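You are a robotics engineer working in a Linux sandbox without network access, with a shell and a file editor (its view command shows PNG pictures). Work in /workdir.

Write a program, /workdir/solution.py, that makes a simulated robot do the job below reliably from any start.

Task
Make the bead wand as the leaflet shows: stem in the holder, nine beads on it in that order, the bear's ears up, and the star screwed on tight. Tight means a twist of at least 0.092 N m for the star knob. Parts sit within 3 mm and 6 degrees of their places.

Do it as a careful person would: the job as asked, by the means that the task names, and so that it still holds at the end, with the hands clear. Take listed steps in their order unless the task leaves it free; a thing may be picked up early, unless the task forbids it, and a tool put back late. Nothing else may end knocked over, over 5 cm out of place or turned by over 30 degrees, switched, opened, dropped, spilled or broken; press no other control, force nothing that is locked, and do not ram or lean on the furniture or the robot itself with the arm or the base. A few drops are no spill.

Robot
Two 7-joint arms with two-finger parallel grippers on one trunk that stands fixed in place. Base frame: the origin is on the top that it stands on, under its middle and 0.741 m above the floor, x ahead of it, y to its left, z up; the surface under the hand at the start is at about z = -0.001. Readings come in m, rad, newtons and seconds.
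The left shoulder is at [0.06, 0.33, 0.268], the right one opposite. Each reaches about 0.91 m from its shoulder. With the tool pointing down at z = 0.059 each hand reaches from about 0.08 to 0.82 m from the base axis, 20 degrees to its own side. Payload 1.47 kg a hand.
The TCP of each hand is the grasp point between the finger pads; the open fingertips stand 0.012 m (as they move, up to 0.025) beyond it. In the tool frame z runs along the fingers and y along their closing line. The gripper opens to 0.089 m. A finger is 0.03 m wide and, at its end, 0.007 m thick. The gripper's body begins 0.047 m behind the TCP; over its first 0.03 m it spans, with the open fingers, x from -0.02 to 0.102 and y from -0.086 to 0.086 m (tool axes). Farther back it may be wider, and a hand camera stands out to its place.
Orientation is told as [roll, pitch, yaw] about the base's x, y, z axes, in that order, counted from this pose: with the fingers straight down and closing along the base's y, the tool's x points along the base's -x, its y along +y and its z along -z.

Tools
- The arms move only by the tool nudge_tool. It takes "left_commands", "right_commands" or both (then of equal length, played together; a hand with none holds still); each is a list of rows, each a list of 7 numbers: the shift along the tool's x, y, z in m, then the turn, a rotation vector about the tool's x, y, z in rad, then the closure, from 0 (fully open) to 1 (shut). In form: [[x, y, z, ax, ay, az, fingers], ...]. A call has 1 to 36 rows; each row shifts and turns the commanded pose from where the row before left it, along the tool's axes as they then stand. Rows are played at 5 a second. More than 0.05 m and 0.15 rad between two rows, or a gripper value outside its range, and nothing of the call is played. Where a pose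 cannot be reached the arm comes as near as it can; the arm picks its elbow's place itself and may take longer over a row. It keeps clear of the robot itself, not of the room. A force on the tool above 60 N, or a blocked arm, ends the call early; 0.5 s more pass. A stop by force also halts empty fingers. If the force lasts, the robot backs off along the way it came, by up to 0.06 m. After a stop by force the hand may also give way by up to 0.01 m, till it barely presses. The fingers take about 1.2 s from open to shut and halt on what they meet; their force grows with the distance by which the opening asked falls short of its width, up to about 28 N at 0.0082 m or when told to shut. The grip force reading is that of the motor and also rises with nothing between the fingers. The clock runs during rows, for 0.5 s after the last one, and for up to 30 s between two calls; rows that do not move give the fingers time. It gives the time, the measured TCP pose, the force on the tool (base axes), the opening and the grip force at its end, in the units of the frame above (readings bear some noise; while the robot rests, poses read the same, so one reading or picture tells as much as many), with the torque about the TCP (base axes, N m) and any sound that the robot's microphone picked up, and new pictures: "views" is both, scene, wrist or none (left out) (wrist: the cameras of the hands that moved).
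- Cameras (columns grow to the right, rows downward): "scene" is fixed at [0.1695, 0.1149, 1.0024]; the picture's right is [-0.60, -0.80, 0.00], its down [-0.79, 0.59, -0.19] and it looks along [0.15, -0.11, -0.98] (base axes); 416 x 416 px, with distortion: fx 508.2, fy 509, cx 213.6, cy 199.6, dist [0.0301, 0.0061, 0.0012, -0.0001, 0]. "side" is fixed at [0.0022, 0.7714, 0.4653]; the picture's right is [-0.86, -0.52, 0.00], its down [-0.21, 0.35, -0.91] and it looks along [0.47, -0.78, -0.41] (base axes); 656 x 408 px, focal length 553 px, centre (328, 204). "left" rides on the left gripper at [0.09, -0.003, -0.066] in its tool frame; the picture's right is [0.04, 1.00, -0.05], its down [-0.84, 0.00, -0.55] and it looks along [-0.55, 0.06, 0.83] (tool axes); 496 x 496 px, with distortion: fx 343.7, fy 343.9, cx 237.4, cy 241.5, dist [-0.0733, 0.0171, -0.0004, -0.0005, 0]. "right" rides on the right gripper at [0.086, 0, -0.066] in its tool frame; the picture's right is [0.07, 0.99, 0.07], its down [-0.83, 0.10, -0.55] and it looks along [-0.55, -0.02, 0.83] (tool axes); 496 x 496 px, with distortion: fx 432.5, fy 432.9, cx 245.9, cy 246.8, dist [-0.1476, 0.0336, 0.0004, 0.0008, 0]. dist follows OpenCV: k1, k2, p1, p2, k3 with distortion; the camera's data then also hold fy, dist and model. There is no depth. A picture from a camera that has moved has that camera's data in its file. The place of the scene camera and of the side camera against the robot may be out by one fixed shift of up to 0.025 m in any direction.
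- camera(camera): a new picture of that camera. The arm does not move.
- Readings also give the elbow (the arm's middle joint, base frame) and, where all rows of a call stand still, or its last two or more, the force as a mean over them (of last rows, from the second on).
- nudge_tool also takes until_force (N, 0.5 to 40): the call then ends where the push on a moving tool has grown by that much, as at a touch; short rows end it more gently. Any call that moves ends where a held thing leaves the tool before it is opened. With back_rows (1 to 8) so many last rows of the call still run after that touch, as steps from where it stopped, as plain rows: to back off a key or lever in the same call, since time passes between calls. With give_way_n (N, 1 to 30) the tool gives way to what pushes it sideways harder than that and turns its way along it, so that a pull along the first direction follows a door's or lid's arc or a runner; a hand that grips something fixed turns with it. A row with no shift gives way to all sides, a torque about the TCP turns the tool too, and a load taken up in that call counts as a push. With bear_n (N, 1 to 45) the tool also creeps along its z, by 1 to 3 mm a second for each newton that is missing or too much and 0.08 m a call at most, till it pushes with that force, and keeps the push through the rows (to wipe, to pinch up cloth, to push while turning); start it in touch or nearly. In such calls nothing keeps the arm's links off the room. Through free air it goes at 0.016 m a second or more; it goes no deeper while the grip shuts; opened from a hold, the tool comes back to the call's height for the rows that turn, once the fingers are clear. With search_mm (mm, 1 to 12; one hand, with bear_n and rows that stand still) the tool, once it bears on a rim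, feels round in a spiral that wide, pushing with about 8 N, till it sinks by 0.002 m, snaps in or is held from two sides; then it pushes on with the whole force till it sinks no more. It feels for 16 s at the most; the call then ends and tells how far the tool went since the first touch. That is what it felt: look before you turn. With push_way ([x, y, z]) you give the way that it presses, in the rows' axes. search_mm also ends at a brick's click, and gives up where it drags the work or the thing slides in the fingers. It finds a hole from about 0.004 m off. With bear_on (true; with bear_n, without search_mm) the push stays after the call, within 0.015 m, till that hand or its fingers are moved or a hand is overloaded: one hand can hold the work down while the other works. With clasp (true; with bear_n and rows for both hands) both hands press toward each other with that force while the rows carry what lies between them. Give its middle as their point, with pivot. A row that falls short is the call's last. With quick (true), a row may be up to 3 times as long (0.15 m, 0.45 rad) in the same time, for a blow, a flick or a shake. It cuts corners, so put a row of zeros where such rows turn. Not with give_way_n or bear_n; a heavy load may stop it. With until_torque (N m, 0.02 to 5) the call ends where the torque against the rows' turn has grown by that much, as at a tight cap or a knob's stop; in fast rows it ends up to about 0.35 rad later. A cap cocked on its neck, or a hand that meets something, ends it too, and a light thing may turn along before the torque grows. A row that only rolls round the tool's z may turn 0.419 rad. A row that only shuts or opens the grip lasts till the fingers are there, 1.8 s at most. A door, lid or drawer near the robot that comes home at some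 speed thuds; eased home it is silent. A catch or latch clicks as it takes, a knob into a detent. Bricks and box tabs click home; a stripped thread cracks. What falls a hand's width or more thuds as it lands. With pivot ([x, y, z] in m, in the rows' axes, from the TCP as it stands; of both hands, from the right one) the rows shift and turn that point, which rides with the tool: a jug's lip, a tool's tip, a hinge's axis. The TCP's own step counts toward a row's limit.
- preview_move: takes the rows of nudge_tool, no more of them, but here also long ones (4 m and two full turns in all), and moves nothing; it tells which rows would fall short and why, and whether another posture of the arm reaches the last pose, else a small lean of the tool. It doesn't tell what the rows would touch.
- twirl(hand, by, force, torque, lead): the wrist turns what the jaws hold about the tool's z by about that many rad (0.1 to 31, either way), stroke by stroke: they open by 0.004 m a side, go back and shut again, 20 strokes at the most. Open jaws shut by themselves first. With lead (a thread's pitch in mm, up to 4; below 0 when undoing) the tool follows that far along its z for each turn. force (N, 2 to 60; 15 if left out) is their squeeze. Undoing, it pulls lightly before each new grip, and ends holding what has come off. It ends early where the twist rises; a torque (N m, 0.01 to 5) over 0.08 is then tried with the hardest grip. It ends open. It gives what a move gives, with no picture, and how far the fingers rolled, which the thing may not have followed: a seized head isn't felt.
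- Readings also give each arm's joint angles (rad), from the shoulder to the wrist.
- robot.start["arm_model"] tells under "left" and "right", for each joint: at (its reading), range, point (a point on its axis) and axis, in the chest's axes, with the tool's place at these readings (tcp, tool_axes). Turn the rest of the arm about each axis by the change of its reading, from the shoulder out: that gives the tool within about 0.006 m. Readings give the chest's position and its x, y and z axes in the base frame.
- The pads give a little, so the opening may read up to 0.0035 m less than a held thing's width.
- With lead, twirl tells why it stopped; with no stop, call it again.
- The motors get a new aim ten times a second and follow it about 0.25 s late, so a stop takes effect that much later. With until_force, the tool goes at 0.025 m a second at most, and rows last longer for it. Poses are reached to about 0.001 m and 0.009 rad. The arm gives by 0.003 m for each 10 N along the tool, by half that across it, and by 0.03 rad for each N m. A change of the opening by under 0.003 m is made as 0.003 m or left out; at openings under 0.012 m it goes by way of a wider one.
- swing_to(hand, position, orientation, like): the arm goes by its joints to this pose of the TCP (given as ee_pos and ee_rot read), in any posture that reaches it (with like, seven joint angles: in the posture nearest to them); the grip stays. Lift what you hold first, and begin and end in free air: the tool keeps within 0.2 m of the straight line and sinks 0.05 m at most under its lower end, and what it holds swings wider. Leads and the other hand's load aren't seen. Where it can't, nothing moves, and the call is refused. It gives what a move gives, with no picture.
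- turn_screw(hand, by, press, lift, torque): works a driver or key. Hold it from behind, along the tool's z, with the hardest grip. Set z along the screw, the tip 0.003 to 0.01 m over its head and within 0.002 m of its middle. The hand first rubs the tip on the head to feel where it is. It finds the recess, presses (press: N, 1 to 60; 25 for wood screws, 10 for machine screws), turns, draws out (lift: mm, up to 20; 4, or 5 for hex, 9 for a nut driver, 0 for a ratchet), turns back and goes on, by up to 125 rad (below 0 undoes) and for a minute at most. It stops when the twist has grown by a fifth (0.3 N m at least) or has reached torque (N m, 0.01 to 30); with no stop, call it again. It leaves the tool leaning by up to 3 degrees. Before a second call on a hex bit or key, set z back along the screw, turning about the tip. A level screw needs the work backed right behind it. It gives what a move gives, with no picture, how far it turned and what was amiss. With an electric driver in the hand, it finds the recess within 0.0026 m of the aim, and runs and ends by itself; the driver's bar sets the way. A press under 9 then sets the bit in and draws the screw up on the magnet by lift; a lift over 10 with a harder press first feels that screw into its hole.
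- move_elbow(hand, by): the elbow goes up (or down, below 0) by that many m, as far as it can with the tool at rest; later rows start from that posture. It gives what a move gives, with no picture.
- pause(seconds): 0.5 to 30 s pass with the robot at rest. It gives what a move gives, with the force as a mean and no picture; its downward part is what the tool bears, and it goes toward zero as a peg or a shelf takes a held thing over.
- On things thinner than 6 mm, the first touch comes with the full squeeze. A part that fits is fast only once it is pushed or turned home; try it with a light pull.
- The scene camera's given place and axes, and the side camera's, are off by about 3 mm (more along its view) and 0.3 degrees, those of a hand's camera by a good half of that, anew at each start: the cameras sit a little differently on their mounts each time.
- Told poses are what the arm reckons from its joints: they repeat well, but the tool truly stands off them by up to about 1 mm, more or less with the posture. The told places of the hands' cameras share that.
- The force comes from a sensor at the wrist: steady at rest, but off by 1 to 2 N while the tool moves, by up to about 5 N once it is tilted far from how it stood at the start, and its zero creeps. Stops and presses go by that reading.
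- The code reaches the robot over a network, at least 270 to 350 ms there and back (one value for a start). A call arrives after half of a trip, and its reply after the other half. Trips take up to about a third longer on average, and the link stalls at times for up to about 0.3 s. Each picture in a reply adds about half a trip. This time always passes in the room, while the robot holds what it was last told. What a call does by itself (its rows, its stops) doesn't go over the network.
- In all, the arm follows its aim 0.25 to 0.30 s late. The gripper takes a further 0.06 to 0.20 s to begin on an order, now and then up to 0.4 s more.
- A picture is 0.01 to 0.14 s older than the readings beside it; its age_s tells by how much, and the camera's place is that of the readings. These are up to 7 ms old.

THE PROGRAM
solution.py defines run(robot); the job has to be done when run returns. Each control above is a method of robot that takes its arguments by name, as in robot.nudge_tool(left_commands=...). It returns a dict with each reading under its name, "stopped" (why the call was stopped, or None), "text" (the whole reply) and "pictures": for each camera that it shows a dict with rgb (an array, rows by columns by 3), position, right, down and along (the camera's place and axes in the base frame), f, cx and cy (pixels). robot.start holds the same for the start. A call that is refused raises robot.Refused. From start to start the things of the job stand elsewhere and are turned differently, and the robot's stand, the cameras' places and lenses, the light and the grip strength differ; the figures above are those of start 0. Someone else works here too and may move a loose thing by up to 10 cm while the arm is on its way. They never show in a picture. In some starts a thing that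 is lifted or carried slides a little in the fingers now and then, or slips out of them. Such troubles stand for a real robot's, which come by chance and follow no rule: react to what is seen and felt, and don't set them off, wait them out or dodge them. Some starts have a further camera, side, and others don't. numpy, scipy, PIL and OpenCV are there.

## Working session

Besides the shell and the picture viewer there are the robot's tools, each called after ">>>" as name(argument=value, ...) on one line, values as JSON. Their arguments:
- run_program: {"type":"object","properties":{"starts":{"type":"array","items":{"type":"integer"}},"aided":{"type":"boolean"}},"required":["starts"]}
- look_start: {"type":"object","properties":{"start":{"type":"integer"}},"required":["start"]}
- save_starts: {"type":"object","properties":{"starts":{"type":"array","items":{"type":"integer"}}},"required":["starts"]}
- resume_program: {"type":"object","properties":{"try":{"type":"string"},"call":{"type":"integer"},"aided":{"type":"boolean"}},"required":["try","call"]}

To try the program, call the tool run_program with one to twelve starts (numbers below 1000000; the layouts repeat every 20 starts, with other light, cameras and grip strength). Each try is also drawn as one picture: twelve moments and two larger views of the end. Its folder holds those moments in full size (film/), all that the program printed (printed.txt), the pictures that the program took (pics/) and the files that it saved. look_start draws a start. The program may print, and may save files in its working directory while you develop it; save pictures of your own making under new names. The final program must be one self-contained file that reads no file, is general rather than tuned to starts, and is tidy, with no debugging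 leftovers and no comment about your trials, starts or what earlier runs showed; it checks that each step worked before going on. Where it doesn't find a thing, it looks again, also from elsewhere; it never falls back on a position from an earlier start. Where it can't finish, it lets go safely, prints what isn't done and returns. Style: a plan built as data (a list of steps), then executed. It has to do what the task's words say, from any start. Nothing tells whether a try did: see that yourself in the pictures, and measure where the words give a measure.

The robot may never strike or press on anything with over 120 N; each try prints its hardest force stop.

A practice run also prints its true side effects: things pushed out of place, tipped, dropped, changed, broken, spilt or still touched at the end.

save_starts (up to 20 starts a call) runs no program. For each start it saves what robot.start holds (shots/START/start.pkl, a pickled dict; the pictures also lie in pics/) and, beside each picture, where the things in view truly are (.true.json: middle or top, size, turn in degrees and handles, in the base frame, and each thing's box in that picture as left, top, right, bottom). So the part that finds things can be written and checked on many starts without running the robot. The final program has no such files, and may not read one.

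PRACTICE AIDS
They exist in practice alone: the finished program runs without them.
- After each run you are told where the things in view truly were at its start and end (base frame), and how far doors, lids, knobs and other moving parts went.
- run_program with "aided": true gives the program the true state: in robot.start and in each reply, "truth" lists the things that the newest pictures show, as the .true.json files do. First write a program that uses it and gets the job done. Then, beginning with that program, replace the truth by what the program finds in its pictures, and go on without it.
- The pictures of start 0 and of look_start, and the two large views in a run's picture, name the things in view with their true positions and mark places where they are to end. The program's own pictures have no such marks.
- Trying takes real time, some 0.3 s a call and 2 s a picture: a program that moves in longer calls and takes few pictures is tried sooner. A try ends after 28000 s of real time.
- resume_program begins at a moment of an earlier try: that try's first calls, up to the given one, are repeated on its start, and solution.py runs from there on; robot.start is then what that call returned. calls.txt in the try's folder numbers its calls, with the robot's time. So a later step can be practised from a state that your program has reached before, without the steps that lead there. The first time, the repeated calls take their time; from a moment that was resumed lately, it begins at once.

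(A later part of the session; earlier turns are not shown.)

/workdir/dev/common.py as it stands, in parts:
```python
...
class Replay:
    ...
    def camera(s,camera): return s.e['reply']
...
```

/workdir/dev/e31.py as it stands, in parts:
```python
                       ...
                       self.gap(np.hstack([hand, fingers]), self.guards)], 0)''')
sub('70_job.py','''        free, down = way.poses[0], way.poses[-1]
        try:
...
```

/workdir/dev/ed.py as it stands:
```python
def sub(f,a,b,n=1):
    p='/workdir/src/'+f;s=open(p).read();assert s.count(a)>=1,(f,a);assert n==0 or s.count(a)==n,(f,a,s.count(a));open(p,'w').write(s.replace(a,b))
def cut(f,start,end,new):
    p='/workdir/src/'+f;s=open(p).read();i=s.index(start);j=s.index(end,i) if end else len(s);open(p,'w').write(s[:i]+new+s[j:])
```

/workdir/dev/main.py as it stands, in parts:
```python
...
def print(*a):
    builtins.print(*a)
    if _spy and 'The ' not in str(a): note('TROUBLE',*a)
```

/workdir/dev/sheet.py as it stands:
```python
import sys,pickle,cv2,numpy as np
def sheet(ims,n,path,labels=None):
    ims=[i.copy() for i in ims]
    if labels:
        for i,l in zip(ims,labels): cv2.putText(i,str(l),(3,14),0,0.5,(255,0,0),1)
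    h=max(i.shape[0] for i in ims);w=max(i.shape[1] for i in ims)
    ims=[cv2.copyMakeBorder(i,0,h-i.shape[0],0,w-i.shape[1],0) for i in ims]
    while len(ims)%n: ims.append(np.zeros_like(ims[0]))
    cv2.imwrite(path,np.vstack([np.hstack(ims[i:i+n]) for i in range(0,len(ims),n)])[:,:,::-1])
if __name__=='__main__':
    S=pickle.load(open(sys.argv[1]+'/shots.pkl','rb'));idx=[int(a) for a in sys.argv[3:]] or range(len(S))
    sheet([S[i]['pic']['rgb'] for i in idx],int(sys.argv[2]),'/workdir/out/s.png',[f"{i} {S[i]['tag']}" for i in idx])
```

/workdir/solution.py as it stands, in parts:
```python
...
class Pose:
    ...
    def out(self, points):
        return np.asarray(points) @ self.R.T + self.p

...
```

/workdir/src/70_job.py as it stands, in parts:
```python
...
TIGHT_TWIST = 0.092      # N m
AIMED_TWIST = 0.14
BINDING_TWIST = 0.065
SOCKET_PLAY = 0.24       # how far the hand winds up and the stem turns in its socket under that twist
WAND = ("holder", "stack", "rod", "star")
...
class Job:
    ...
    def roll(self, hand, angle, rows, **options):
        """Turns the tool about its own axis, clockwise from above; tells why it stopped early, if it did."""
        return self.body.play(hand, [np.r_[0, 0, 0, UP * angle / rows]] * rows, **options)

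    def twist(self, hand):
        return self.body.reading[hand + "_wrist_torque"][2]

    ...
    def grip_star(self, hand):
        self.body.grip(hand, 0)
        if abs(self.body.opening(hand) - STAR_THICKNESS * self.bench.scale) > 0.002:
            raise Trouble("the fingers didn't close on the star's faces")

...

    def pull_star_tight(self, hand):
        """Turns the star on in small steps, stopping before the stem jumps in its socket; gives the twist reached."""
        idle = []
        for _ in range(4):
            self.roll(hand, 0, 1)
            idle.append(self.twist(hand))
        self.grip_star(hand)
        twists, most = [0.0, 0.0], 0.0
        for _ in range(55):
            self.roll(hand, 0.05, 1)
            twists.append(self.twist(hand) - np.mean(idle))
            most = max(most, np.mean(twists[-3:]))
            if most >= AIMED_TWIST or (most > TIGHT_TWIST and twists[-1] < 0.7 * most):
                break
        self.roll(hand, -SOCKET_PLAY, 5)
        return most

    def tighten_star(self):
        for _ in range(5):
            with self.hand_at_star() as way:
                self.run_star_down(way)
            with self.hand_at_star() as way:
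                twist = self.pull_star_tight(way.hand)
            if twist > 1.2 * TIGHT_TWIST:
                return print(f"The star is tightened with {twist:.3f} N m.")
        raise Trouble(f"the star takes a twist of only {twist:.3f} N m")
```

View /workdir/out/s.png

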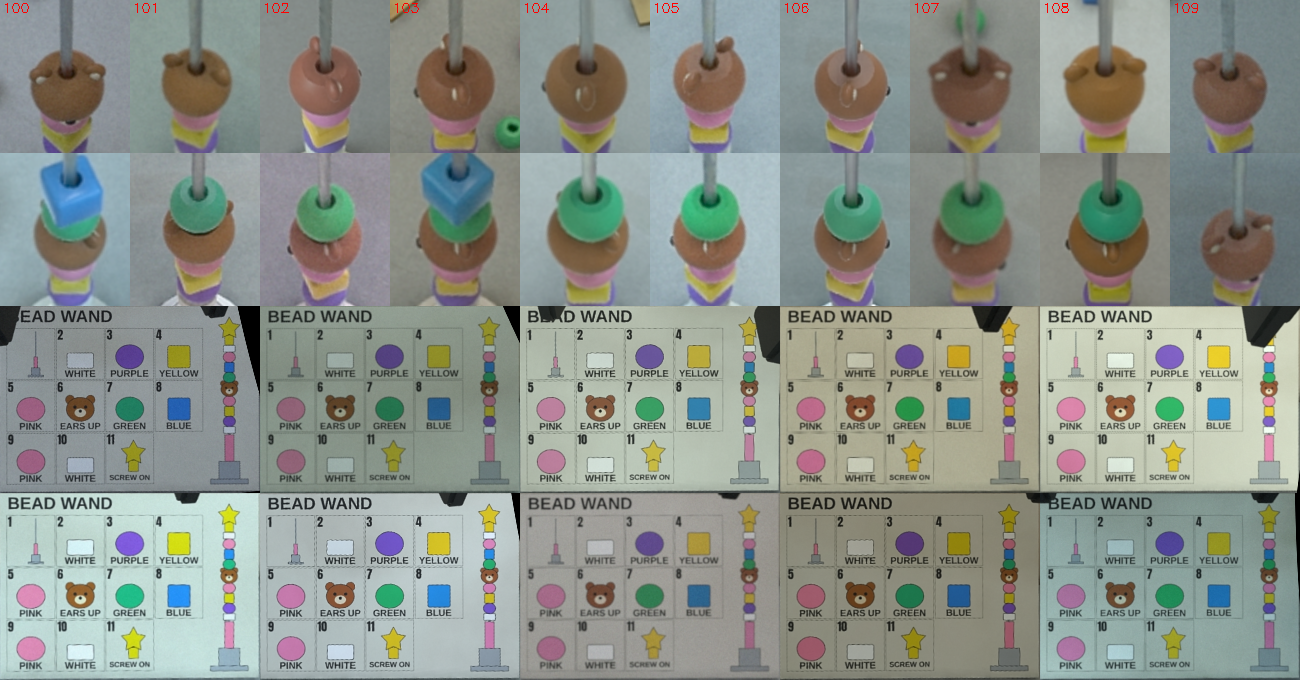

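```bash
cd /workdir/dev && cat > shp.py <<'E'
from common import *
import sys,os
d='/workdir/runs/'+sys.argv[1];n=int(sys.argv[2]);size=int(sys.argv[3]);R=[tuple(map(int,s.split('-'))) for s in sys.argv[4:]]
F=[f for f in sorted(glob.glob(d+'/pics/*.png')) if any(a<=int(os.path.basename(f).split('_')[0])<=b for a,b in R)]
sheet([cv2.resize(cv2.imread(f)[...,::-1],(size,size),interpolation=cv2.INTER_AREA) for f in F],n,'/workdir/out/s.png',[os.path.basename(f)[:-4] for f in F]);print(len(F))
E
python shp.py 027_start104 7 185 355-460
```

```text
21
```

View /workdir/out/s.png

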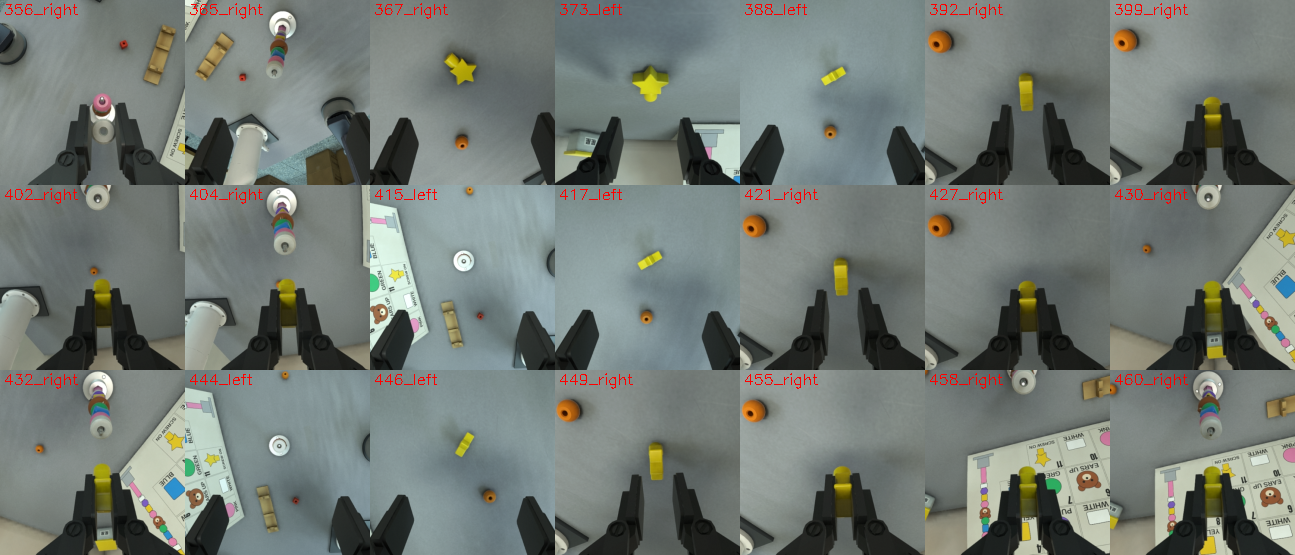

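>>> run_program(starts=[110,111,112,113,114,115,116,117,118,119])

```text
start 110: the program ran to its end; ended at 862 s after 435 calls; force stops 0; side effects: none; picture: runs/028_start110/film.png
truly, at the start (base frame, m): wand stem middle [0.435, 0.193, 0.017], turned 148.0 degrees; white ring bead middle [0.35, -0.092, 0.004], turned -1.0 degrees; purple round bead middle [0.366, -0.165, 0.007], turned 6.0 degrees; yellow cube bead middle [0.28, 0.228, 0.007], turned 170.0 degrees; pink round bead middle [0.273, -0.263, 0.007], turned 119.0 degrees; bear head bead middle [0.466, 0.143, 0.009], turned -46.0 degrees; green round bead middle [0.237, -0.072, 0.007], turned -93.0 degrees; blue cube bead middle [0.439, 0.011, 0.007], turned -62.0 degrees; pink round bead middle [0.337, 0.169, 0.007], turned -65.0 degrees; white ring bead middle [0.337, -0.318, 0.004], turned 139.0 degrees; star knob middle [0.404, -0.014, 0.005], turned 24.0 degrees; orange round bead middle [0.262, -0.171, 0.007], turned -62.0 degrees; red cube bead middle [0.344, 0.219, 0.007], turned -74.0 degrees; wand leaflet middle [0.603, 0.013, 0.124], turned -94.0 degrees; yellow lidded tub middle [0.617, -0.455, 0.03], turned -56.0 degrees
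truly, at the end (base frame, m): wand stem middle [0.34, 0.029, 0.12], turned -92.0 degrees; white ring bead middle [0.339, 0.029, 0.086], turned 49.0 degrees; purple round bead middle [0.34, 0.029, 0.1], turned 54.0 degrees; yellow cube bead middle [0.339, 0.029, 0.116], turned 114.0 degrees; pink round bead middle [0.34, 0.029, 0.204], turned 52.0 degrees; bear head bead middle [0.34, 0.029, 0.152], turned -85.0 degrees; green round bead middle [0.339, 0.029, 0.171], turned -66.0 degrees; blue cube bead middle [0.339, 0.029, 0.187], turned -92.0 degrees; pink round bead middle [0.34, 0.03, 0.132], turned -87.0 degrees; white ring bead middle [0.34, 0.029, 0.217], turned 96.0 degrees; star knob middle [0.34, 0.029, 0.246], turned -114.0 degrees; red cube bead middle [0.344, 0.219, 0.007], turned -74.0 degrees; orange round bead middle [0.262, -0.171, 0.007], turned -62.0 degrees
thread bead 8: the pink part is no longer where it was
The star is tightened with 0.140 N m.
The bead wand is finished.

start 111: the program ran to its end; ended at 857 s after 450 calls; force stops 0; side effects: none; picture: runs/028_start111/film.png
truly, at the start (base frame, m): wand stem middle [0.409, 0.266, 0.016], turned 4.0 degrees; white ring bead middle [0.114, -0.123, 0.004], turned 57.0 degrees; purple round bead middle [0.276, 0.037, 0.006], turned -105.0 degrees; yellow cube bead middle [0.366, -0.015, 0.006], turned 93.0 degrees; pink round bead middle [0.225, -0.258, 0.006], turned -133.0 degrees; bear head bead middle [0.247, 0.111, 0.009], turned -114.0 degrees; green round bead middle [0.378, 0.059, 0.006], turned 1.0 degrees; blue cube bead middle [0.385, 0.122, 0.006], turned 29.0 degrees; pink round bead middle [0.129, 0.16, 0.006], turned 173.0 degrees;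 white ring bead middle [0.257, -0.047, 0.004], turned 95.0 degrees; star knob middle [0.423, -0.168, 0.005], turned -53.0 degrees; orange round bead middle [0.266, -0.101, 0.006], turned -44.0 degrees; wand leaflet middle [0.592, 0.133, 0.13], turned -89.0 degrees; red cube bead middle [0.316, 0.305, 0.006], turned -26.0 degrees
truly, at the end (base frame, m): wand stem middle [0.331, 0.092, 0.113], turned 93.0 degrees; white ring bead middle [0.331, 0.092, 0.205], turned 75.0 degrees; purple round bead middle [0.331, 0.093, 0.094], turned -116.0 degrees; yellow cube bead middle [0.331, 0.092, 0.109], turned 111.0 degrees; pink round bead middle [0.331, 0.092, 0.192], turned -166.0 degrees; bear head bead middle [0.331, 0.093, 0.143], turned -136.0 degrees; green round bead middle [0.331, 0.093, 0.161], turned -2.0 degrees; blue cube bead middle [0.331, 0.092, 0.176], turned -25.0 degrees; pink round bead middle [0.332, 0.092, 0.125], turned 160.0 degrees; white ring bead middle [0.331, 0.092, 0.081], turned 94.0 degrees; star knob middle [0.331, 0.093, 0.232], turned -51.0 degrees; red cube bead middle [0.316, 0.305, 0.006], turned -26.0 degrees; orange round bead middle [0.266, -0.101, 0.006], turned -44.0 degrees
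thread bead 7: the blue part is no longer where it was
The star is tightened with 0.150 N m.
The bead wand is finished.

start 112: the program ran to its end; ended at 914 s after 468 calls; force stops 0; side effects: none; picture: runs/028_start112/film.png
truly, at the start (base frame, m): wand stem middle [0.367, 0.102, 0.014], turned 17.0 degrees; white ring bead middle [0.399, -0.481, 0.0], turned -127.0 degrees; purple round bead middle [0.198, -0.258, 0.003], turned -167.0 degrees; yellow cube bead middle [0.25, -0.151, 0.003], turned -138.0 degrees; pink round bead middle [0.243, -0.002, 0.003], turned -78.0 degrees; bear head bead middle [0.323, -0.184, 0.006], turned 78.0 degrees; green round bead middle [0.207, -0.14, 0.003], turned -97.0 degrees; blue cube bead middle [0.422, -0.145, 0.003], turned -131.0 degrees; pink round bead middle [0.223, 0.064, 0.003], turned 29.0 degrees; white ring bead middle [0.372, -0.19, 0.0], turned 64.0 degrees; star knob middle [0.268, 0.26, 0.002], turned -47.0 degrees; wand leaflet middle [0.543, 0.004, 0.132], turned -73.0 degrees; orange round bead middle [0.306, -0.295, 0.003], turned -36.0 degrees; red cube bead middle [0.261, 0.112, 0.003], turned -14.0 degrees; white lidded tub middle [0.536, 0.383, 0.026], turned -74.0 degrees; pink lidded tub middle [0.504, 0.477, 0.026], turned -99.0 degrees
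truly, at the end (base frame, m): wand stem middle [0.324, -0.082, 0.116], turned -82.0 degrees; white ring bead middle [0.324, -0.082, 0.214], turned -77.0 degrees; purple round bead middle [0.325, -0.082, 0.096], turned -173.0 degrees; yellow cube bead middle [0.324, -0.082, 0.113], turned -165.0 degrees; pink round bead middle [0.324, -0.082, 0.129], turned -113.0 degrees; bear head bead middle [0.324, -0.082, 0.148], turned 115.0 degrees; green round bead middle [0.324, -0.082, 0.167], turned -99.0 degrees; blue cube bead middle [0.324, -0.082, 0.184], turned -164.0 degrees; pink round bead middle [0.324, -0.082, 0.2], turned -24.0 degrees; white ring bead middle [0.324, -0.082, 0.082], turned 56.0 degrees; star knob middle [0.324, -0.082, 0.243], turned -111.0 degrees; orange round bead middle [0.306, -0.295, 0.003], turned -36.0 degrees
thread bead 4: the pink part is no longer where it was
The star is tightened with 0.141 N m.
The bead wand is finished.

start 113: the program ran to its end; ended at 1080 s after 541 calls; force stops 0; side effects: none; picture: runs/028_start113/film.png
truly, at the start (base frame, m): wand stem middle [0.468, 0.169, 0.011], turned -12.0 degrees; white ring bead middle [0.362, -0.016, -0.002], turned 138.0 degrees; purple round bead middle [0.288, -0.012, 0.0], turned 60.0 degrees; yellow cube bead middle [0.299, 0.219, 0.0], turned 31.0 degrees; pink round bead middle [0.587, 0.29, 0.0], turned 99.0 degrees; bear head bead middle [0.149, -0.093, 0.003], turned 48.0 degrees; green round bead middle [0.298, -0.114, 0.0], turned 117.0 degrees; blue cube bead middle [0.208, 0.212, 0.0], turned 51.0 degrees; pink round bead middle [0.036, -0.172, 0.0], turned 53.0 degrees; white ring bead middle [0.491, 0.355, -0.002], turned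 68.0 degrees; star knob middle [0.369, -0.287, -0.001], turned 38.0 degrees; red cube bead middle [0.388, 0.214, 0.0], turned -98.0 degrees; wand leaflet middle [0.584, -0.013, 0.125], turned -98.0 degrees; orange round bead middle [0.217, -0.156, 0.0], turned -98.0 degrees; white lidded tub middle [0.756, 0.344, 0.022], turned -110.0 degrees
truly, at the end (base frame, m): wand stem middle [0.344, 0.024, 0.106], turned 71.0 degrees; white ring bead middle [0.343, 0.024, 0.198], turned -159.0 degrees; purple round bead middle [0.343, 0.024, 0.088], turned 82.0 degrees; yellow cube bead middle [0.344, 0.023, 0.103], turned 38.0 degrees; pink round bead middle [0.344, 0.024, 0.185], turned 12.0 degrees; bear head bead middle [0.344, 0.024, 0.136], turned 76.0 degrees; green round bead middle [0.343, 0.024, 0.155], turned 119.0 degrees; blue cube bead middle [0.343, 0.024, 0.17], turned -30.0 degrees; pink round bead middle [0.344, 0.024, 0.118], turned 33.0 degrees; white ring bead middle [0.344, 0.024, 0.075], turned 3.0 degrees; star knob middle [0.344, 0.023, 0.225], turned 104.0 degrees; red cube bead middle [0.388, 0.214, 0.0], turned -98.0 degrees; orange round bead middle [0.217, -0.156, 0.0], turned -98.0 degrees
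thread bead 4: stopped in row 1 (left hand): the held thing left the tool; the commanded pose is now the measured one
start the star on its thread: the star part has shifted in the fingers
The star is tightened with 0.140 N m.
The bead wand is finished.

start 114: the program ran to its end; ended at 1130 s after 556 calls; force stops 0; side effects: none; picture: runs/028_start114/film.png
truly, at the start (base frame, m): wand stem middle [0.323, 0.266, 0.019], turned 11.0 degrees; white ring bead middle [0.321, 0.065, 0.005], turned -45.0 degrees; purple round bead middle [0.153, 0.113, 0.008], turned -39.0 degrees; yellow cube bead middle [0.164, 0.042, 0.008], turned -91.0 degrees; pink round bead middle [0.363, 0.027, 0.008], turned 144.0 degrees; bear head bead middle [0.181, 0.205, 0.011], turned 37.0 degrees; green round bead middle [0.415, -0.091, 0.008], turned -56.0 degrees; blue cube bead middle [0.288, 0.211, 0.008], turned -163.0 degrees; pink round bead middle [0.201, -0.03, 0.008], turned -56.0 degrees; white ring bead middle [0.253, -0.243, 0.005], turned 54.0 degrees; star knob middle [0.325, -0.241, 0.007], turned 37.0 degrees; wand leaflet middle [0.527, 0.13, 0.134], turned -80.0 degrees; orange round bead middle [0.237, -0.124, 0.008], turned -37.0 degrees; yellow lidded tub middle [0.651, -0.327, 0.031], turned -99.0 degrees; red cube bead middle [0.227, 0.292, 0.008], turned -41.0 degrees; white lidded tub middle [0.506, 0.536, 0.031], turned -77.0 degrees
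truly, at the end (base frame, m): wand stem middle [0.267, 0.086, 0.123], turned 97.0 degrees; white ring bead middle [0.267, 0.086, 0.088], turned -30.0 degrees; purple round bead middle [0.266, 0.087, 0.102], turned -40.0 degrees; yellow cube bead middle [0.267, 0.087, 0.119], turned -48.0 degrees; pink round bead middle [0.266, 0.087, 0.208], turned -55.0 degrees; bear head bead middle [0.267, 0.086, 0.155], turned 38.0 degrees; green round bead middle [0.267, 0.087, 0.175], turned -49.0 degrees; blue cube bead middle [0.267, 0.086, 0.191], turned 152.0 degrees; pink round bead middle [0.267, 0.086, 0.136], turned -54.0 degrees; white ring bead middle [0.267, 0.086, 0.222], turned 3.0 degrees; star knob middle [0.267, 0.086, 0.251], turned 153.0 degrees; red cube bead middle [0.227, 0.292, 0.008], turned -41.0 degrees
thread bead 4: stopped (left hand): the held thing left the tool; the commanded pose is now the measured one
thread bead 8: stopped (left hand): the held thing left the tool; the commanded pose is now the measured one
start the star on its thread: the star part has shifted in the fingers
The star is tightened with 0.145 N m.
The bead wand is finished.

start 115: the program ran to its end; ended at 837 s after 437 calls; force stops 0; side effects: none; picture: runs/028_start115/film.png
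truly, at the start (base frame, m): wand stem middle [0.4, 0.153, 0.011], turned 15.0 degrees; white ring bead middle [0.473, -0.033, -0.002], turned -137.0 degrees; purple round bead middle [0.405, -0.129, 0.0], turned -149.0 degrees; yellow cube bead middle [0.518, -0.285, 0.0], turned 160.0 degrees; pink round bead middle [0.195, 0.216, 0.0], turned 68.0 degrees; bear head bead middle [0.14, 0.154, 0.003], turned 104.0 degrees; green round bead middle [0.277, 0.039, 0.0], turned 58.0 degrees; blue cube bead middle [0.325, 0.114, 0.0], turned -58.0 degrees; pink round bead middle [0.319, 0.059, 0.0], turned -2.0 degrees; white ring bead middle [0.403, -0.239, -0.002], turned 51.0 degrees; star knob middle [0.43, -0.295, -0.001], turned 172.0 degrees; wand leaflet middle [0.592, 0.068, 0.122], turned -75.0 degrees; red cube bead middle [0.312, 0.163, 0.0], turned -129.0 degrees; orange round bead middle [0.337, -0.25, 0.0], turned -40.0 degrees; white lidded tub middle [0.569, 0.444, 0.023], turned -79.0 degrees; pink lidded tub middle [0.549, 0.527, 0.023], turned -72.0 degrees
truly, at the end (base frame, m): wand stem middle [0.356, -0.031, 0.114], turned -74.0 degrees; white ring bead middle [0.356, -0.031, 0.08], turned -128.0 degrees; purple round bead middle [0.355, -0.031, 0.094], turned -176.0 degrees; yellow cube bead middle [0.355, -0.03, 0.11], turned -155.0 degrees; pink round bead middle [0.356, -0.03, 0.199], turned 69.0 degrees; bear head bead middle [0.355, -0.031, 0.146], turned 100.0 degrees; green round bead middle [0.355, -0.031, 0.166], turned 6.0 degrees; blue cube bead middle [0.356, -0.03, 0.182], turned -112.0 degrees; pink round bead middle [0.356, -0.03, 0.127], turned -16.0 degrees; white ring bead middle [0.356, -0.03, 0.212], turned 103.0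 degrees; star knob middle [0.356, -0.031, 0.241], turned 131.0 degrees; orange round bead middle [0.337, -0.25, 0.0], turned -40.0 degrees; red cube bead middle [0.312, 0.163, 0.0], turned -129.0 degrees
The star is tightened with 0.140 N m.
The bead wand is finished.

start 116: the program ran to its end; ended at 877 s after 459 calls; force stops 0; side effects: none; picture: runs/028_start116/film.png
truly, at the start (base frame, m): wand stem middle [0.415, 0.049, 0.016], turned -5.0 degrees; white ring bead middle [0.388, -0.179, 0.004], turned 73.0 degrees; purple round bead middle [0.163, -0.18, 0.006], turned -81.0 degrees; yellow cube bead middle [0.251, 0.247, 0.006], turned -32.0 degrees; pink round bead middle [0.277, 0.191, 0.006], turned 52.0 degrees; bear head bead middle [0.231, -0.185, 0.009], turned -44.0 degrees; green round bead middle [0.186, -0.251, 0.006], turned -34.0 degrees; blue cube bead middle [0.398, 0.204, 0.006], turned 140.0 degrees; pink round bead middle [0.29, -0.197, 0.006], turned 32.0 degrees; white ring bead middle [0.274, -0.01, 0.004], turned 2.0 degrees; star knob middle [0.36, -0.22, 0.005], turned -170.0 degrees; red cube bead middle [0.32, 0.101, 0.006], turned -90.0 degrees; yellow lidded tub middle [0.556, -0.599, 0.029], turned -70.0 degrees; wand leaflet middle [0.573, -0.113, 0.125], turned -99.0 degrees; orange round bead middle [0.212, -0.313, 0.006], turned -89.0 degrees
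truly, at the end (base frame, m): wand stem middle [0.31, -0.11, 0.113], turned -97.0 degrees; white ring bead middle [0.311, -0.11, 0.081], turned 116.0 degrees; purple round bead middle [0.31, -0.11, 0.094], turned -96.0 degrees; yellow cube bead middle [0.311, -0.111, 0.11], turned 0.0 degrees; pink round bead middle [0.31, -0.111, 0.193], turned 74.0 degrees; bear head bead middle [0.31, -0.111, 0.144], turned 7.0 degrees; green round bead middle [0.31, -0.111, 0.162], turned -118.0 degrees; blue cube bead middle [0.31, -0.111, 0.178], turned 134.0 degrees; pink round bead middle [0.31, -0.111, 0.126], turned 31.0 degrees; white ring bead middle [0.31, -0.11, 0.206], turned -25.0 degrees; star knob middle [0.31, -0.11, 0.233], turned -96.0 degrees; orange round bead middle [0.212, -0.313, 0.006], turned -89.0 degrees
thread bead 4: the pink part is no longer where it was
The star is tightened with 0.144 N m.
The bead wand is finished.

start 117: the program ran to its end; ended at 824 s after 432 calls; force stops 0; side effects: none; picture: runs/028_start117/film.png
truly, at the start (base frame, m): wand stem middle [0.377, 0.053, 0.014], turned -10.0 degrees; white ring bead middle [0.343, 0.184, 0.0], turned -159.0 degrees; purple round bead middle [0.148, -0.132, 0.003], turned 9.0 degrees; yellow cube bead middle [0.241, 0.04, 0.003], turned 168.0 degrees; pink round bead middle [0.286, 0.225, 0.003], turned -174.0 degrees; bear head bead middle [0.254, -0.006, 0.006], turned 97.0 degrees; green round bead middle [0.268, -0.323, 0.003], turned -175.0 degrees; blue cube bead middle [0.307, 0.016, 0.003], turned -13.0 degrees; pink round bead middle [0.181, -0.079, 0.003], turned -160.0 degrees; white ring bead middle [0.322, -0.207, 0.0], turned 121.0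 degrees; star knob middle [0.209, -0.441, 0.001], turned 16.0 degrees; wand leaflet middle [0.525, -0.045, 0.124], turned -102.0 degrees; yellow lidded tub middle [0.451, -0.614, 0.024], turned -112.0 degrees; red cube bead middle [0.288, 0.099, 0.003], turned -117.0 degrees; white lidded tub middle [0.659, 0.23, 0.024], turned -101.0 degrees; orange round bead middle [0.135, -0.284, 0.003], turned -130.0 degrees
truly, at the end (base frame, m): wand stem middle [0.257, -0.093, 0.115], turned -103.0 degrees; white ring bead middle [0.257, -0.093, 0.213], turned 170.0 degrees; purple round bead middle [0.257, -0.093, 0.096], turned -12.0 degrees; yellow cube bead middle [0.256, -0.093, 0.112], turned 154.0 degrees; pink round bead middle [0.257, -0.092, 0.199], turned 42.0 degrees; bear head bead middle [0.257, -0.092, 0.147], turned 94.0 degrees; green round bead middle [0.256, -0.093, 0.167], turned 135.0 degrees; blue cube bead middle [0.257, -0.093, 0.183], turned -51.0 degrees; pink round bead middle [0.257, -0.093, 0.128], turned -168.0 degrees; white ring bead middle [0.257, -0.092, 0.082], turned 160.0 degrees; star knob middle [0.257, -0.093, 0.242], turned 15.0 degrees; orange round bead middle [0.135, -0.284, 0.003], turned -130.0 degrees
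The star is tightened with 0.140 N m.
The bead wand is finished.

start 118: the program ran to its end; ended at 935 s after 452 calls; force stops 0; side effects: none; picture: runs/028_start118/film.png
truly, at the start (base frame, m): wand stem middle [0.371, 0.039, 0.01], turned -9.0 degrees; white ring bead middle [0.28, -0.229, -0.003], turned 161.0 degrees; purple round bead middle [0.146, -0.102, -0.001], turned 75.0 degrees; yellow cube bead middle [0.161, -0.388, -0.001], turned -34.0 degrees; pink round bead middle [0.171, -0.189, -0.001], turned -125.0 degrees; bear head bead middle [0.085, -0.159, 0.002], turned 7.0 degrees; green round bead middle [0.312, 0.03, -0.001], turned 24.0 degrees; blue cube bead middle [0.209, 0.237, -0.001], turned -51.0 degrees; pink round bead middle [0.374, 0.222, -0.001], turned 79.0 degrees; white ring bead middle [0.316, -0.147, -0.003], turned -167.0 degrees; star knob middle [0.315, -0.093, -0.002], turned -152.0 degrees; wand leaflet middle [0.512, -0.096, 0.13], turned -98.0 degrees; red cube bead middle [0.287, 0.077, -0.001], turned -75.0 degrees; orange round bead middle [0.142, -0.307, -0.001], turned -149.0 degrees; white lidded tub middle [0.639, 0.233, 0.022], turned -100.0 degrees; yellow lidded tub middle [0.483, -0.611, 0.022], turned -75.0 degrees
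truly, at the end (base frame, m): wand stem middle [0.257, -0.111, 0.115], turned -103.0 degrees; white ring bead middle [0.257, -0.111, 0.215], turned 176.0 degrees; purple round bead middle [0.258, -0.112, 0.094], turned 81.0 degrees; yellow cube bead middle [0.258, -0.111, 0.111], turned -69.0 degrees; pink round bead middle [0.257, -0.111, 0.128], turned -110.0 degrees; bear head bead middle [0.257, -0.112, 0.148], turned 9.0 degrees; green round bead middle [0.257, -0.111, 0.167], turned -44.0 degrees; blue cube bead middle [0.257, -0.111, 0.184], turned -27.0 degrees; pink round bead middle [0.257, -0.111, 0.201], turned -61.0 degrees; white ring bead middle [0.258, -0.111, 0.08], turned -145.0 degrees; star knob middle [0.257, -0.111, 0.244], turned -96.0 degrees; orange round bead middle [0.142, -0.307, -0.001], turned -149.0 degrees
The star is tightened with 0.144 N m.
The bead wand is finished.

start 119: the program ran to its end; ended at 827 s after 429 calls; force stops 0; side effects: none; picture: runs/028_start119/film.png
truly, at the start (base frame, m): wand stem middle [0.443, 0.199, 0.018], turned -1.0 degrees; white ring bead middle [0.219, -0.175, 0.005], turned -118.0 degrees; purple round bead middle [0.386, 0.0, 0.007], turned 169.0 degrees; yellow cube bead middle [0.346, -0.201, 0.007], turned 158.0 degrees; pink round bead middle [0.429, -0.129, 0.007], turned -39.0 degrees; bear head bead middle [0.228, 0.087, 0.01], turned 82.0 degrees; green round bead middle [0.302, 0.304, 0.007], turned -163.0 degrees; blue cube bead middle [0.363, 0.068, 0.007], turned 157.0 degrees; pink round bead middle [0.274, -0.084, 0.007], turned -172.0 degrees; white ring bead middle [0.307, 0.028, 0.005], turned 111.0 degrees; star knob middle [0.363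, -0.072, 0.006], turned 59.0 degrees; orange round bead middle [0.283, -0.159, 0.007], turned -53.0 degrees; red cube bead middle [0.342, 0.23, 0.007], turned -52.0 degrees; wand leaflet middle [0.619, 0.026, 0.123], turned -91.0 degrees
truly, at the end (base frame, m): wand stem middle [0.355, 0.03, 0.116], turned 90.0 degrees; white ring bead middle [0.355, 0.03, 0.21], turned -117.0 degrees; purple round bead middle [0.355, 0.03, 0.097], turned -121.0 degrees; yellow cube bead middle [0.355, 0.03, 0.112], turned 134.0 degrees; pink round bead middle [0.355, 0.03, 0.196], turned -66.0 degrees; bear head bead middle [0.355, 0.031, 0.147], turned 116.0 degrees; green round bead middle [0.355, 0.031, 0.165], turned -138.0 degrees; blue cube bead middle [0.355, 0.03, 0.181], turned 155.0 degrees; pink round bead middle [0.355, 0.031, 0.128], turned 171.0 degrees; white ring bead middle [0.355, 0.031, 0.084], turned 133.0 degrees; star knob middle [0.355, 0.03, 0.237], turned -97.0 degrees; red cube bead middle [0.342, 0.23, 0.007], turned -52.0 degrees; orange round bead middle [0.283, -0.159, 0.007], turned -53.0 degrees
The star is tightened with 0.140 N m.
The bead wand is finished.
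```

```bash
cd /workdir/dev && python vf.py '028*'; for s in 113 114; do echo == $s; grep -n -i "left the\|stopped" ../runs/028_start$s/calls.txt | head -3; done; for r in 027_start104 028_start112 027_start103 028_start115; do echo == $r; tail -7 ../runs/$r/calls.txt | tr '\n' ';'; echo; done
```

```text
== 113
== 114
== 027_start104
498 1028.2 s nudge_tool;499 1029.3 s nudge_tool;500 1030.4 s nudge_tool;501 1032.3 s nudge_tool;502 1034.1 s nudge_tool;503 1035.8 s nudge_tool;504 1039.6 s swing_to;
== 028_start112
461 903.2 s nudge_tool;462 904.2 s nudge_tool;463 905.3 s nudge_tool;464 907.1 s nudge_tool;465 909.0 s nudge_tool;466 910.6 s nudge_tool;467 914.2 s swing_to;
== 027_start103
451 914.9 s nudge_tool;452 916.0 s nudge_tool;453 917.0 s nudge_tool;454 918.9 s nudge_tool;455 920.5 s nudge_tool;456 922.2 s nudge_tool;457 929.1 s swing_to;
== 028_start115
431 824.0 s nudge_tool;432 825.1 s nudge_tool;433 826.2 s nudge_tool;434 828.0 s nudge_tool;435 829.6 s nudge_tool;436 831.4 s nudge_tool;437 837.2 s swing_to;
```

View /workdir/out/s.png

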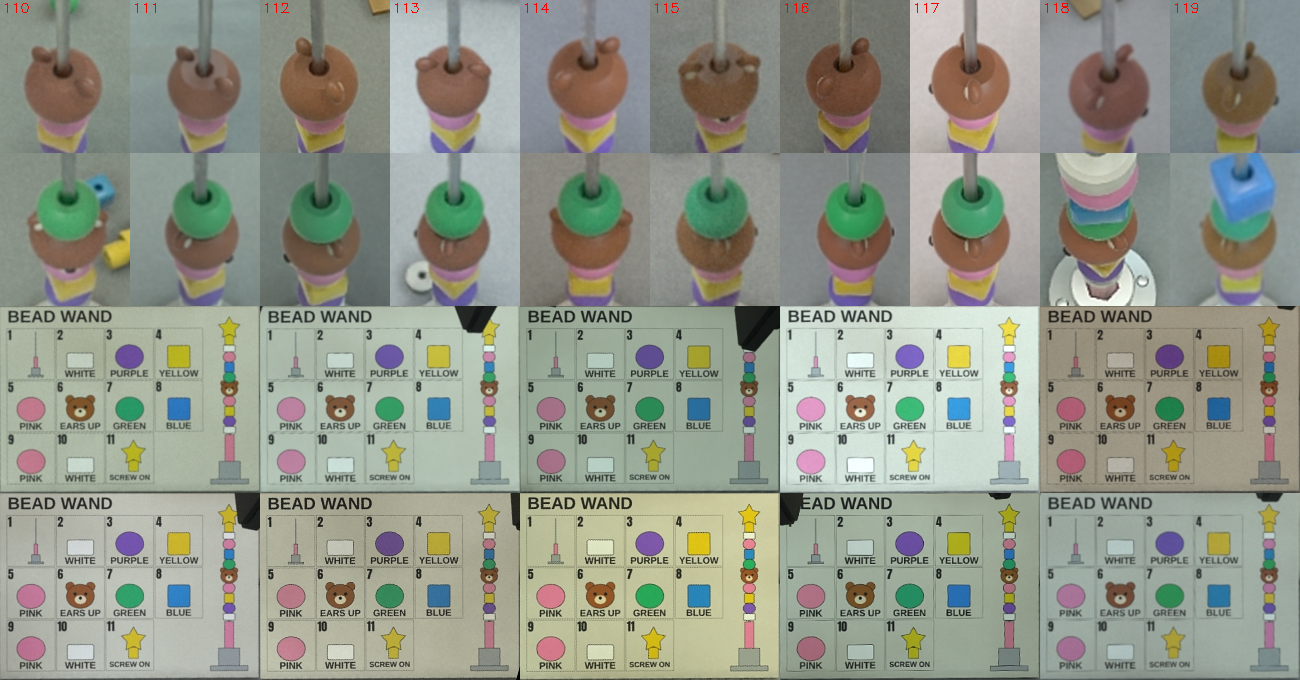

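```bash
cd /workdir && cat > dev/ex13.py <<'E'
import numpy as np
def run(robot):
    r=robot.start;h=max(('left','right'),key=lambda h:abs(r[h+'_wrist_torque'][2]));y0=r[h+'_ee_rot'][2];out=[]
    def show(r,tag):
        T=robot.camera(camera=h)['truth'];g=lambda w:next((t for t in T if w in t['name']),{})
        out.append(f"{tag} h{np.degrees(r[h+'_ee_rot'][2]-y0):.1f} T{r[h+'_wrist_torque'][2]} st{g('stem').get('yaw')} * {g('star').get('yaw')} o{r[h+'_opening']*1e3:.1f}")
    show(r,0)
    for i in range(13):
        r=robot.nudge_tool(**{h+'_commands':[[0,0,0,0,0,-0.04,1]]});show(r,i+1)
        if r[h+'_wrist_torque'][2]<-0.06: break
    r=robot.nudge_tool(**{h+'_commands':[[0,0,0,0,0,-0.03,1]]*5});show(r,'fw')
    r=robot.nudge_tool(**{h+'_commands':[[0,0,0,0,0,0,0.45]]});show(r,'open')
    print(' | '.join(out))
E
cp dev/ex13.py solution.py
```

```text
(no output)
```

>>> resume_program(try="027_start104", call=500, aided=true)

```text
start 104: the program ran to its end; ended at 1058 s after 31 calls; force stops 0; side effects: the hand isn't clear of wand star; picture: runs/029_start104/film.png
truly, at the start (base frame, m): wand stem middle [0.376, 0.181, 0.012], turned 14.0 degrees; white ring bead middle [0.213, 0.032, -0.002], turned -131.0 degrees; purple round bead middle [0.324, -0.094, 0.001], turned 95.0 degrees; yellow cube bead middle [0.27, 0.229, 0.001], turned 22.0 degrees; pink round bead middle [0.39, 0.022, 0.001], turned 66.0 degrees; bear head bead middle [0.173, -0.07, 0.004], turned -92.0 degrees; green round bead middle [0.266, -0.017, 0.001], turned -162.0 degrees; blue cube bead middle [0.409, -0.205, 0.001], turned -120.0 degrees; pink round bead middle [0.308, 0.217, 0.001], turned 24.0 degrees; white ring bead middle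 [0.368, -0.085, -0.002], turned -12.0 degrees; star knob middle [0.414, -0.276, 0.0], turned -75.0 degrees; wand leaflet middle [0.59, 0.058, 0.125], turned -78.0 degrees; red cube bead middle [0.275, 0.181, 0.001], turned -34.0 degrees; orange round bead middle [0.312, -0.216, 0.001], turned -128.0 degrees; white lidded tub middle [0.551, 0.465, 0.024], turned -93.0 degrees
truly, at the end (base frame, m): wand stem middle [0.329, -0.001, 0.119], turned -71.0 degrees; white ring bead middle [0.329, -0.001, 0.084], turned -105.0 degrees; purple round bead middle [0.329, 0.0, 0.099], turned 124.0 degrees; yellow cube bead middle [0.33, 0.0, 0.116], turned -42.0 degrees; pink round bead middle [0.329, 0.0, 0.133], turned 47.0 degrees; bear head bead middle [0.329, -0.001, 0.153], turned -87.0 degrees; green round bead middle [0.329, 0.0, 0.173], turned 155.0 degrees; blue cube bead middle [0.329, 0.0, 0.191], turned -155.0 degrees; pink round bead middle [0.329, 0.0, 0.208], turned -43.0 degrees; white ring bead middle [0.329, 0.0, 0.222], turned 0.0 degrees; star knob middle [0.329, -0.001, 0.252], turned -57.0 degrees; wand leaflet middle [0.59, 0.058, 0.125], turned -78.0 degrees; red cube bead middle [0.275, 0.181, 0.001], turned -34.0 degrees; orange round bead middle [0.312, -0.216, 0.001], turned -128.0 degrees
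0 h0.0 T0.14 st-98.0 * -85.0 o12.0 | 1 h2.2 T0.12 st-95.0 * -83.0 o12.0 | 2 h4.6 T0.09 st-93.0 * -81.0 o12.0 | 3 h6.8 T0.07 st-91.0 * -79.0 o12.0 | 4 h8.9 T0.04 st-88.0 * -76.0 o12.0 | 5 h11.2 T0.01 st-86.0 * -74.0 o12.0 | 6 h13.6 T-0.01 st-84.0 * -72.0 o12.0 | 7 h15.8 T-0.01 st-82.0 * -70.0 o12.0 | 8 h18.2 T-0.02 st-79.0 * -67.0 o12.0 | 9 h20.5 T-0.02 st-77.0 * -65.0 o12.0 | 10 h22.5 T-0.01 st-75.0 * -63.0 o12.0 | 11 h25.0 T-0.01 st-72.0 * -60.0 o11.5 | 12 h27.2 T-0.02 st-70.0 * -58.0 o11.5 | 13 h29.5 T-0.06 st-68.0 * -56.0 o11.5 | fw h37.9 T-0.14 st-61.0 * -48.0 o12.0 | open h37.9 T-0.01 st-71.0 * -57.0 o48.8
```

>>> resume_program(try="027_start103", call=453, aided=true)

```text
start 103: the program ran to its end; ended at 937 s after 23 calls; force stops 0; side effects: the hand isn't clear of wand star; picture: runs/030_start103/film.png
truly, at the start (base frame, m): wand stem middle [0.392, 0.171, 0.012], turned 3.0 degrees; white ring bead middle [0.259, 0.012, -0.002], turned -144.0 degrees; purple round bead middle [0.297, -0.112, 0.001], turned 134.0 degrees; yellow cube bead middle [0.29, -0.275, 0.001], turned 9.0 degrees; pink round bead middle [0.247, 0.084, 0.001], turned 6.0 degrees; bear head bead middle [0.379, 0.338, 0.004], turned -79.0 degrees; green round bead middle [0.37, 0.006, 0.001], turned -143.0 degrees; blue cube bead middle [0.209, 0.342, 0.001], turned 37.0 degrees; pink round bead middle [0.428, 0.037, 0.001], turned -151.0 degrees; white ring bead middle [0.309, -0.352, -0.002], turned -73.0 degrees; star knob middle [0.353, -0.317, -0.001], turned -95.0 degrees; wand leaflet middle [0.568, 0.026, 0.119], turned -89.0 degrees; orange round bead middle [0.257, -0.2, 0.001], turned -104.0 degrees; red cube bead middle [0.296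, 0.192, 0.001], turned -89.0 degrees; yellow lidded tub middle [0.642, -0.441, 0.022], turned -98.0 degrees; white lidded tub middle [0.617, 0.421, 0.022], turned -78.0 degrees
truly, at the end (base frame, m): wand stem middle [0.314, -0.001, 0.116], turned -81.0 degrees; white ring bead middle [0.313, -0.002, 0.082], turned -119.0 degrees; purple round bead middle [0.313, -0.001, 0.096], turned 120.0 degrees; yellow cube bead middle [0.314, -0.001, 0.112], turned -36.0 degrees; pink round bead middle [0.313, -0.001, 0.129], turned 35.0 degrees; bear head bead middle [0.314, -0.001, 0.149], turned -114.0 degrees; green round bead middle [0.314, -0.001, 0.168], turned -155.0 degrees; blue cube bead middle [0.314, 0.0, 0.185], turned 98.0 degrees; pink round bead middle [0.314, -0.001, 0.201], turned 152.0 degrees; white ring bead middle [0.314, -0.001, 0.215], turned 30.0 degrees; star knob middle [0.314, -0.001, 0.245], turned 29.0 degrees; wand leaflet middle [0.568, 0.026, 0.119], turned -89.0 degrees; red cube bead middle [0.296, 0.192, 0.001], turned -89.0 degrees; orange round bead middle [0.257, -0.2, 0.001], turned -104.0 degrees
0 h0.0 T0.19 st-98.0 * 3.0 o11.7 | 1 h2.0 T0.06 st-95.0 * 5.0 o11.7 | 2 h4.2 T0.01 st-93.0 * 7.0 o11.7 | 3 h6.2 T0.01 st-91.0 * 9.0 o11.7 | 4 h8.8 T0.02 st-89.0 * 11.0 o11.7 | 5 h11.1 T0.02 st-86.0 * 14.0 o11.7 | 6 h13.0 T0.01 st-84.0 * 16.0 o11.7 | 7 h15.5 T0.01 st-82.0 * 18.0 o11.7 | 8 h17.7 T-0.05 st-80.0 * 20.0 o11.7 | 9 h19.8 T-0.12 st-79.0 * 22.0 o11.7 | fw h28.5 T-0.1 st-78.0 * 31.0 o11.7 | open h28.5 T0.01 st-81.0 * 29.0 o48.4
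```

```bash
cd /workdir && cp dev/final_v1.py solution.py
```

```text
(no output)
```

```bash
cd /workdir/dev && cat > e34.py <<'E'
from ed import *
sub('70_job.py','SOCKET_PLAY = 0.24       # how far the hand winds up and the stem turns in its socket under that twist',
 'SOCKET_PLAY = 0.12       # how far the stem turns freely in its socket, either way from the middle')
cut('70_job.py','    def pull_star_tight(','    def tighten_star(','''    def pull_star_tight(self, hand):
        """Turns the star on in small steps, stopping before the stem jumps in its socket; gives the twist reached."""
        idle = np.mean([self.twist_after(hand, 0) for _ in range(4)])
        self.grip_star(hand)
        twists, most = [0.0, 0.0], 0.0
        for _ in range(55):
            twists.append(self.twist_after(hand, 0.05) - idle)
            most = max(most, np.mean(twists[-3:]))
            if most >= AIMED_TWIST or (most > TIGHT_TWIST and twists[-1] < 0.7 * most):
                break
        self.centre_stem(hand, idle)
        return most

    def centre_stem(self, hand, idle):
        """Eases the wand back till the twist is gone, and on to the middle of its play in the socket."""
        for _ in range(7):
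            if self.twist_after(hand, -0.04) - idle < AIMED_TWIST / 4:
                self.roll(hand, -SOCKET_PLAY, 3)
                return

''')
sub('70_job.py','''    def twist(self, hand):
        return self.body''','''    def twist_after(self, hand, angle):
        self.roll(hand, angle, 1)
        return self.body''')
E
python e34.py; grep -n "self.twist(" ../src/*.py; python shp.py 028_start114 7 185 150-215; cd ..; cat src/*.py > solution.py; python -c "import solution"; awk 'length>120{print FNR}' solution.py; cp solution.py dev/final_v2.py
```

```text
13
```

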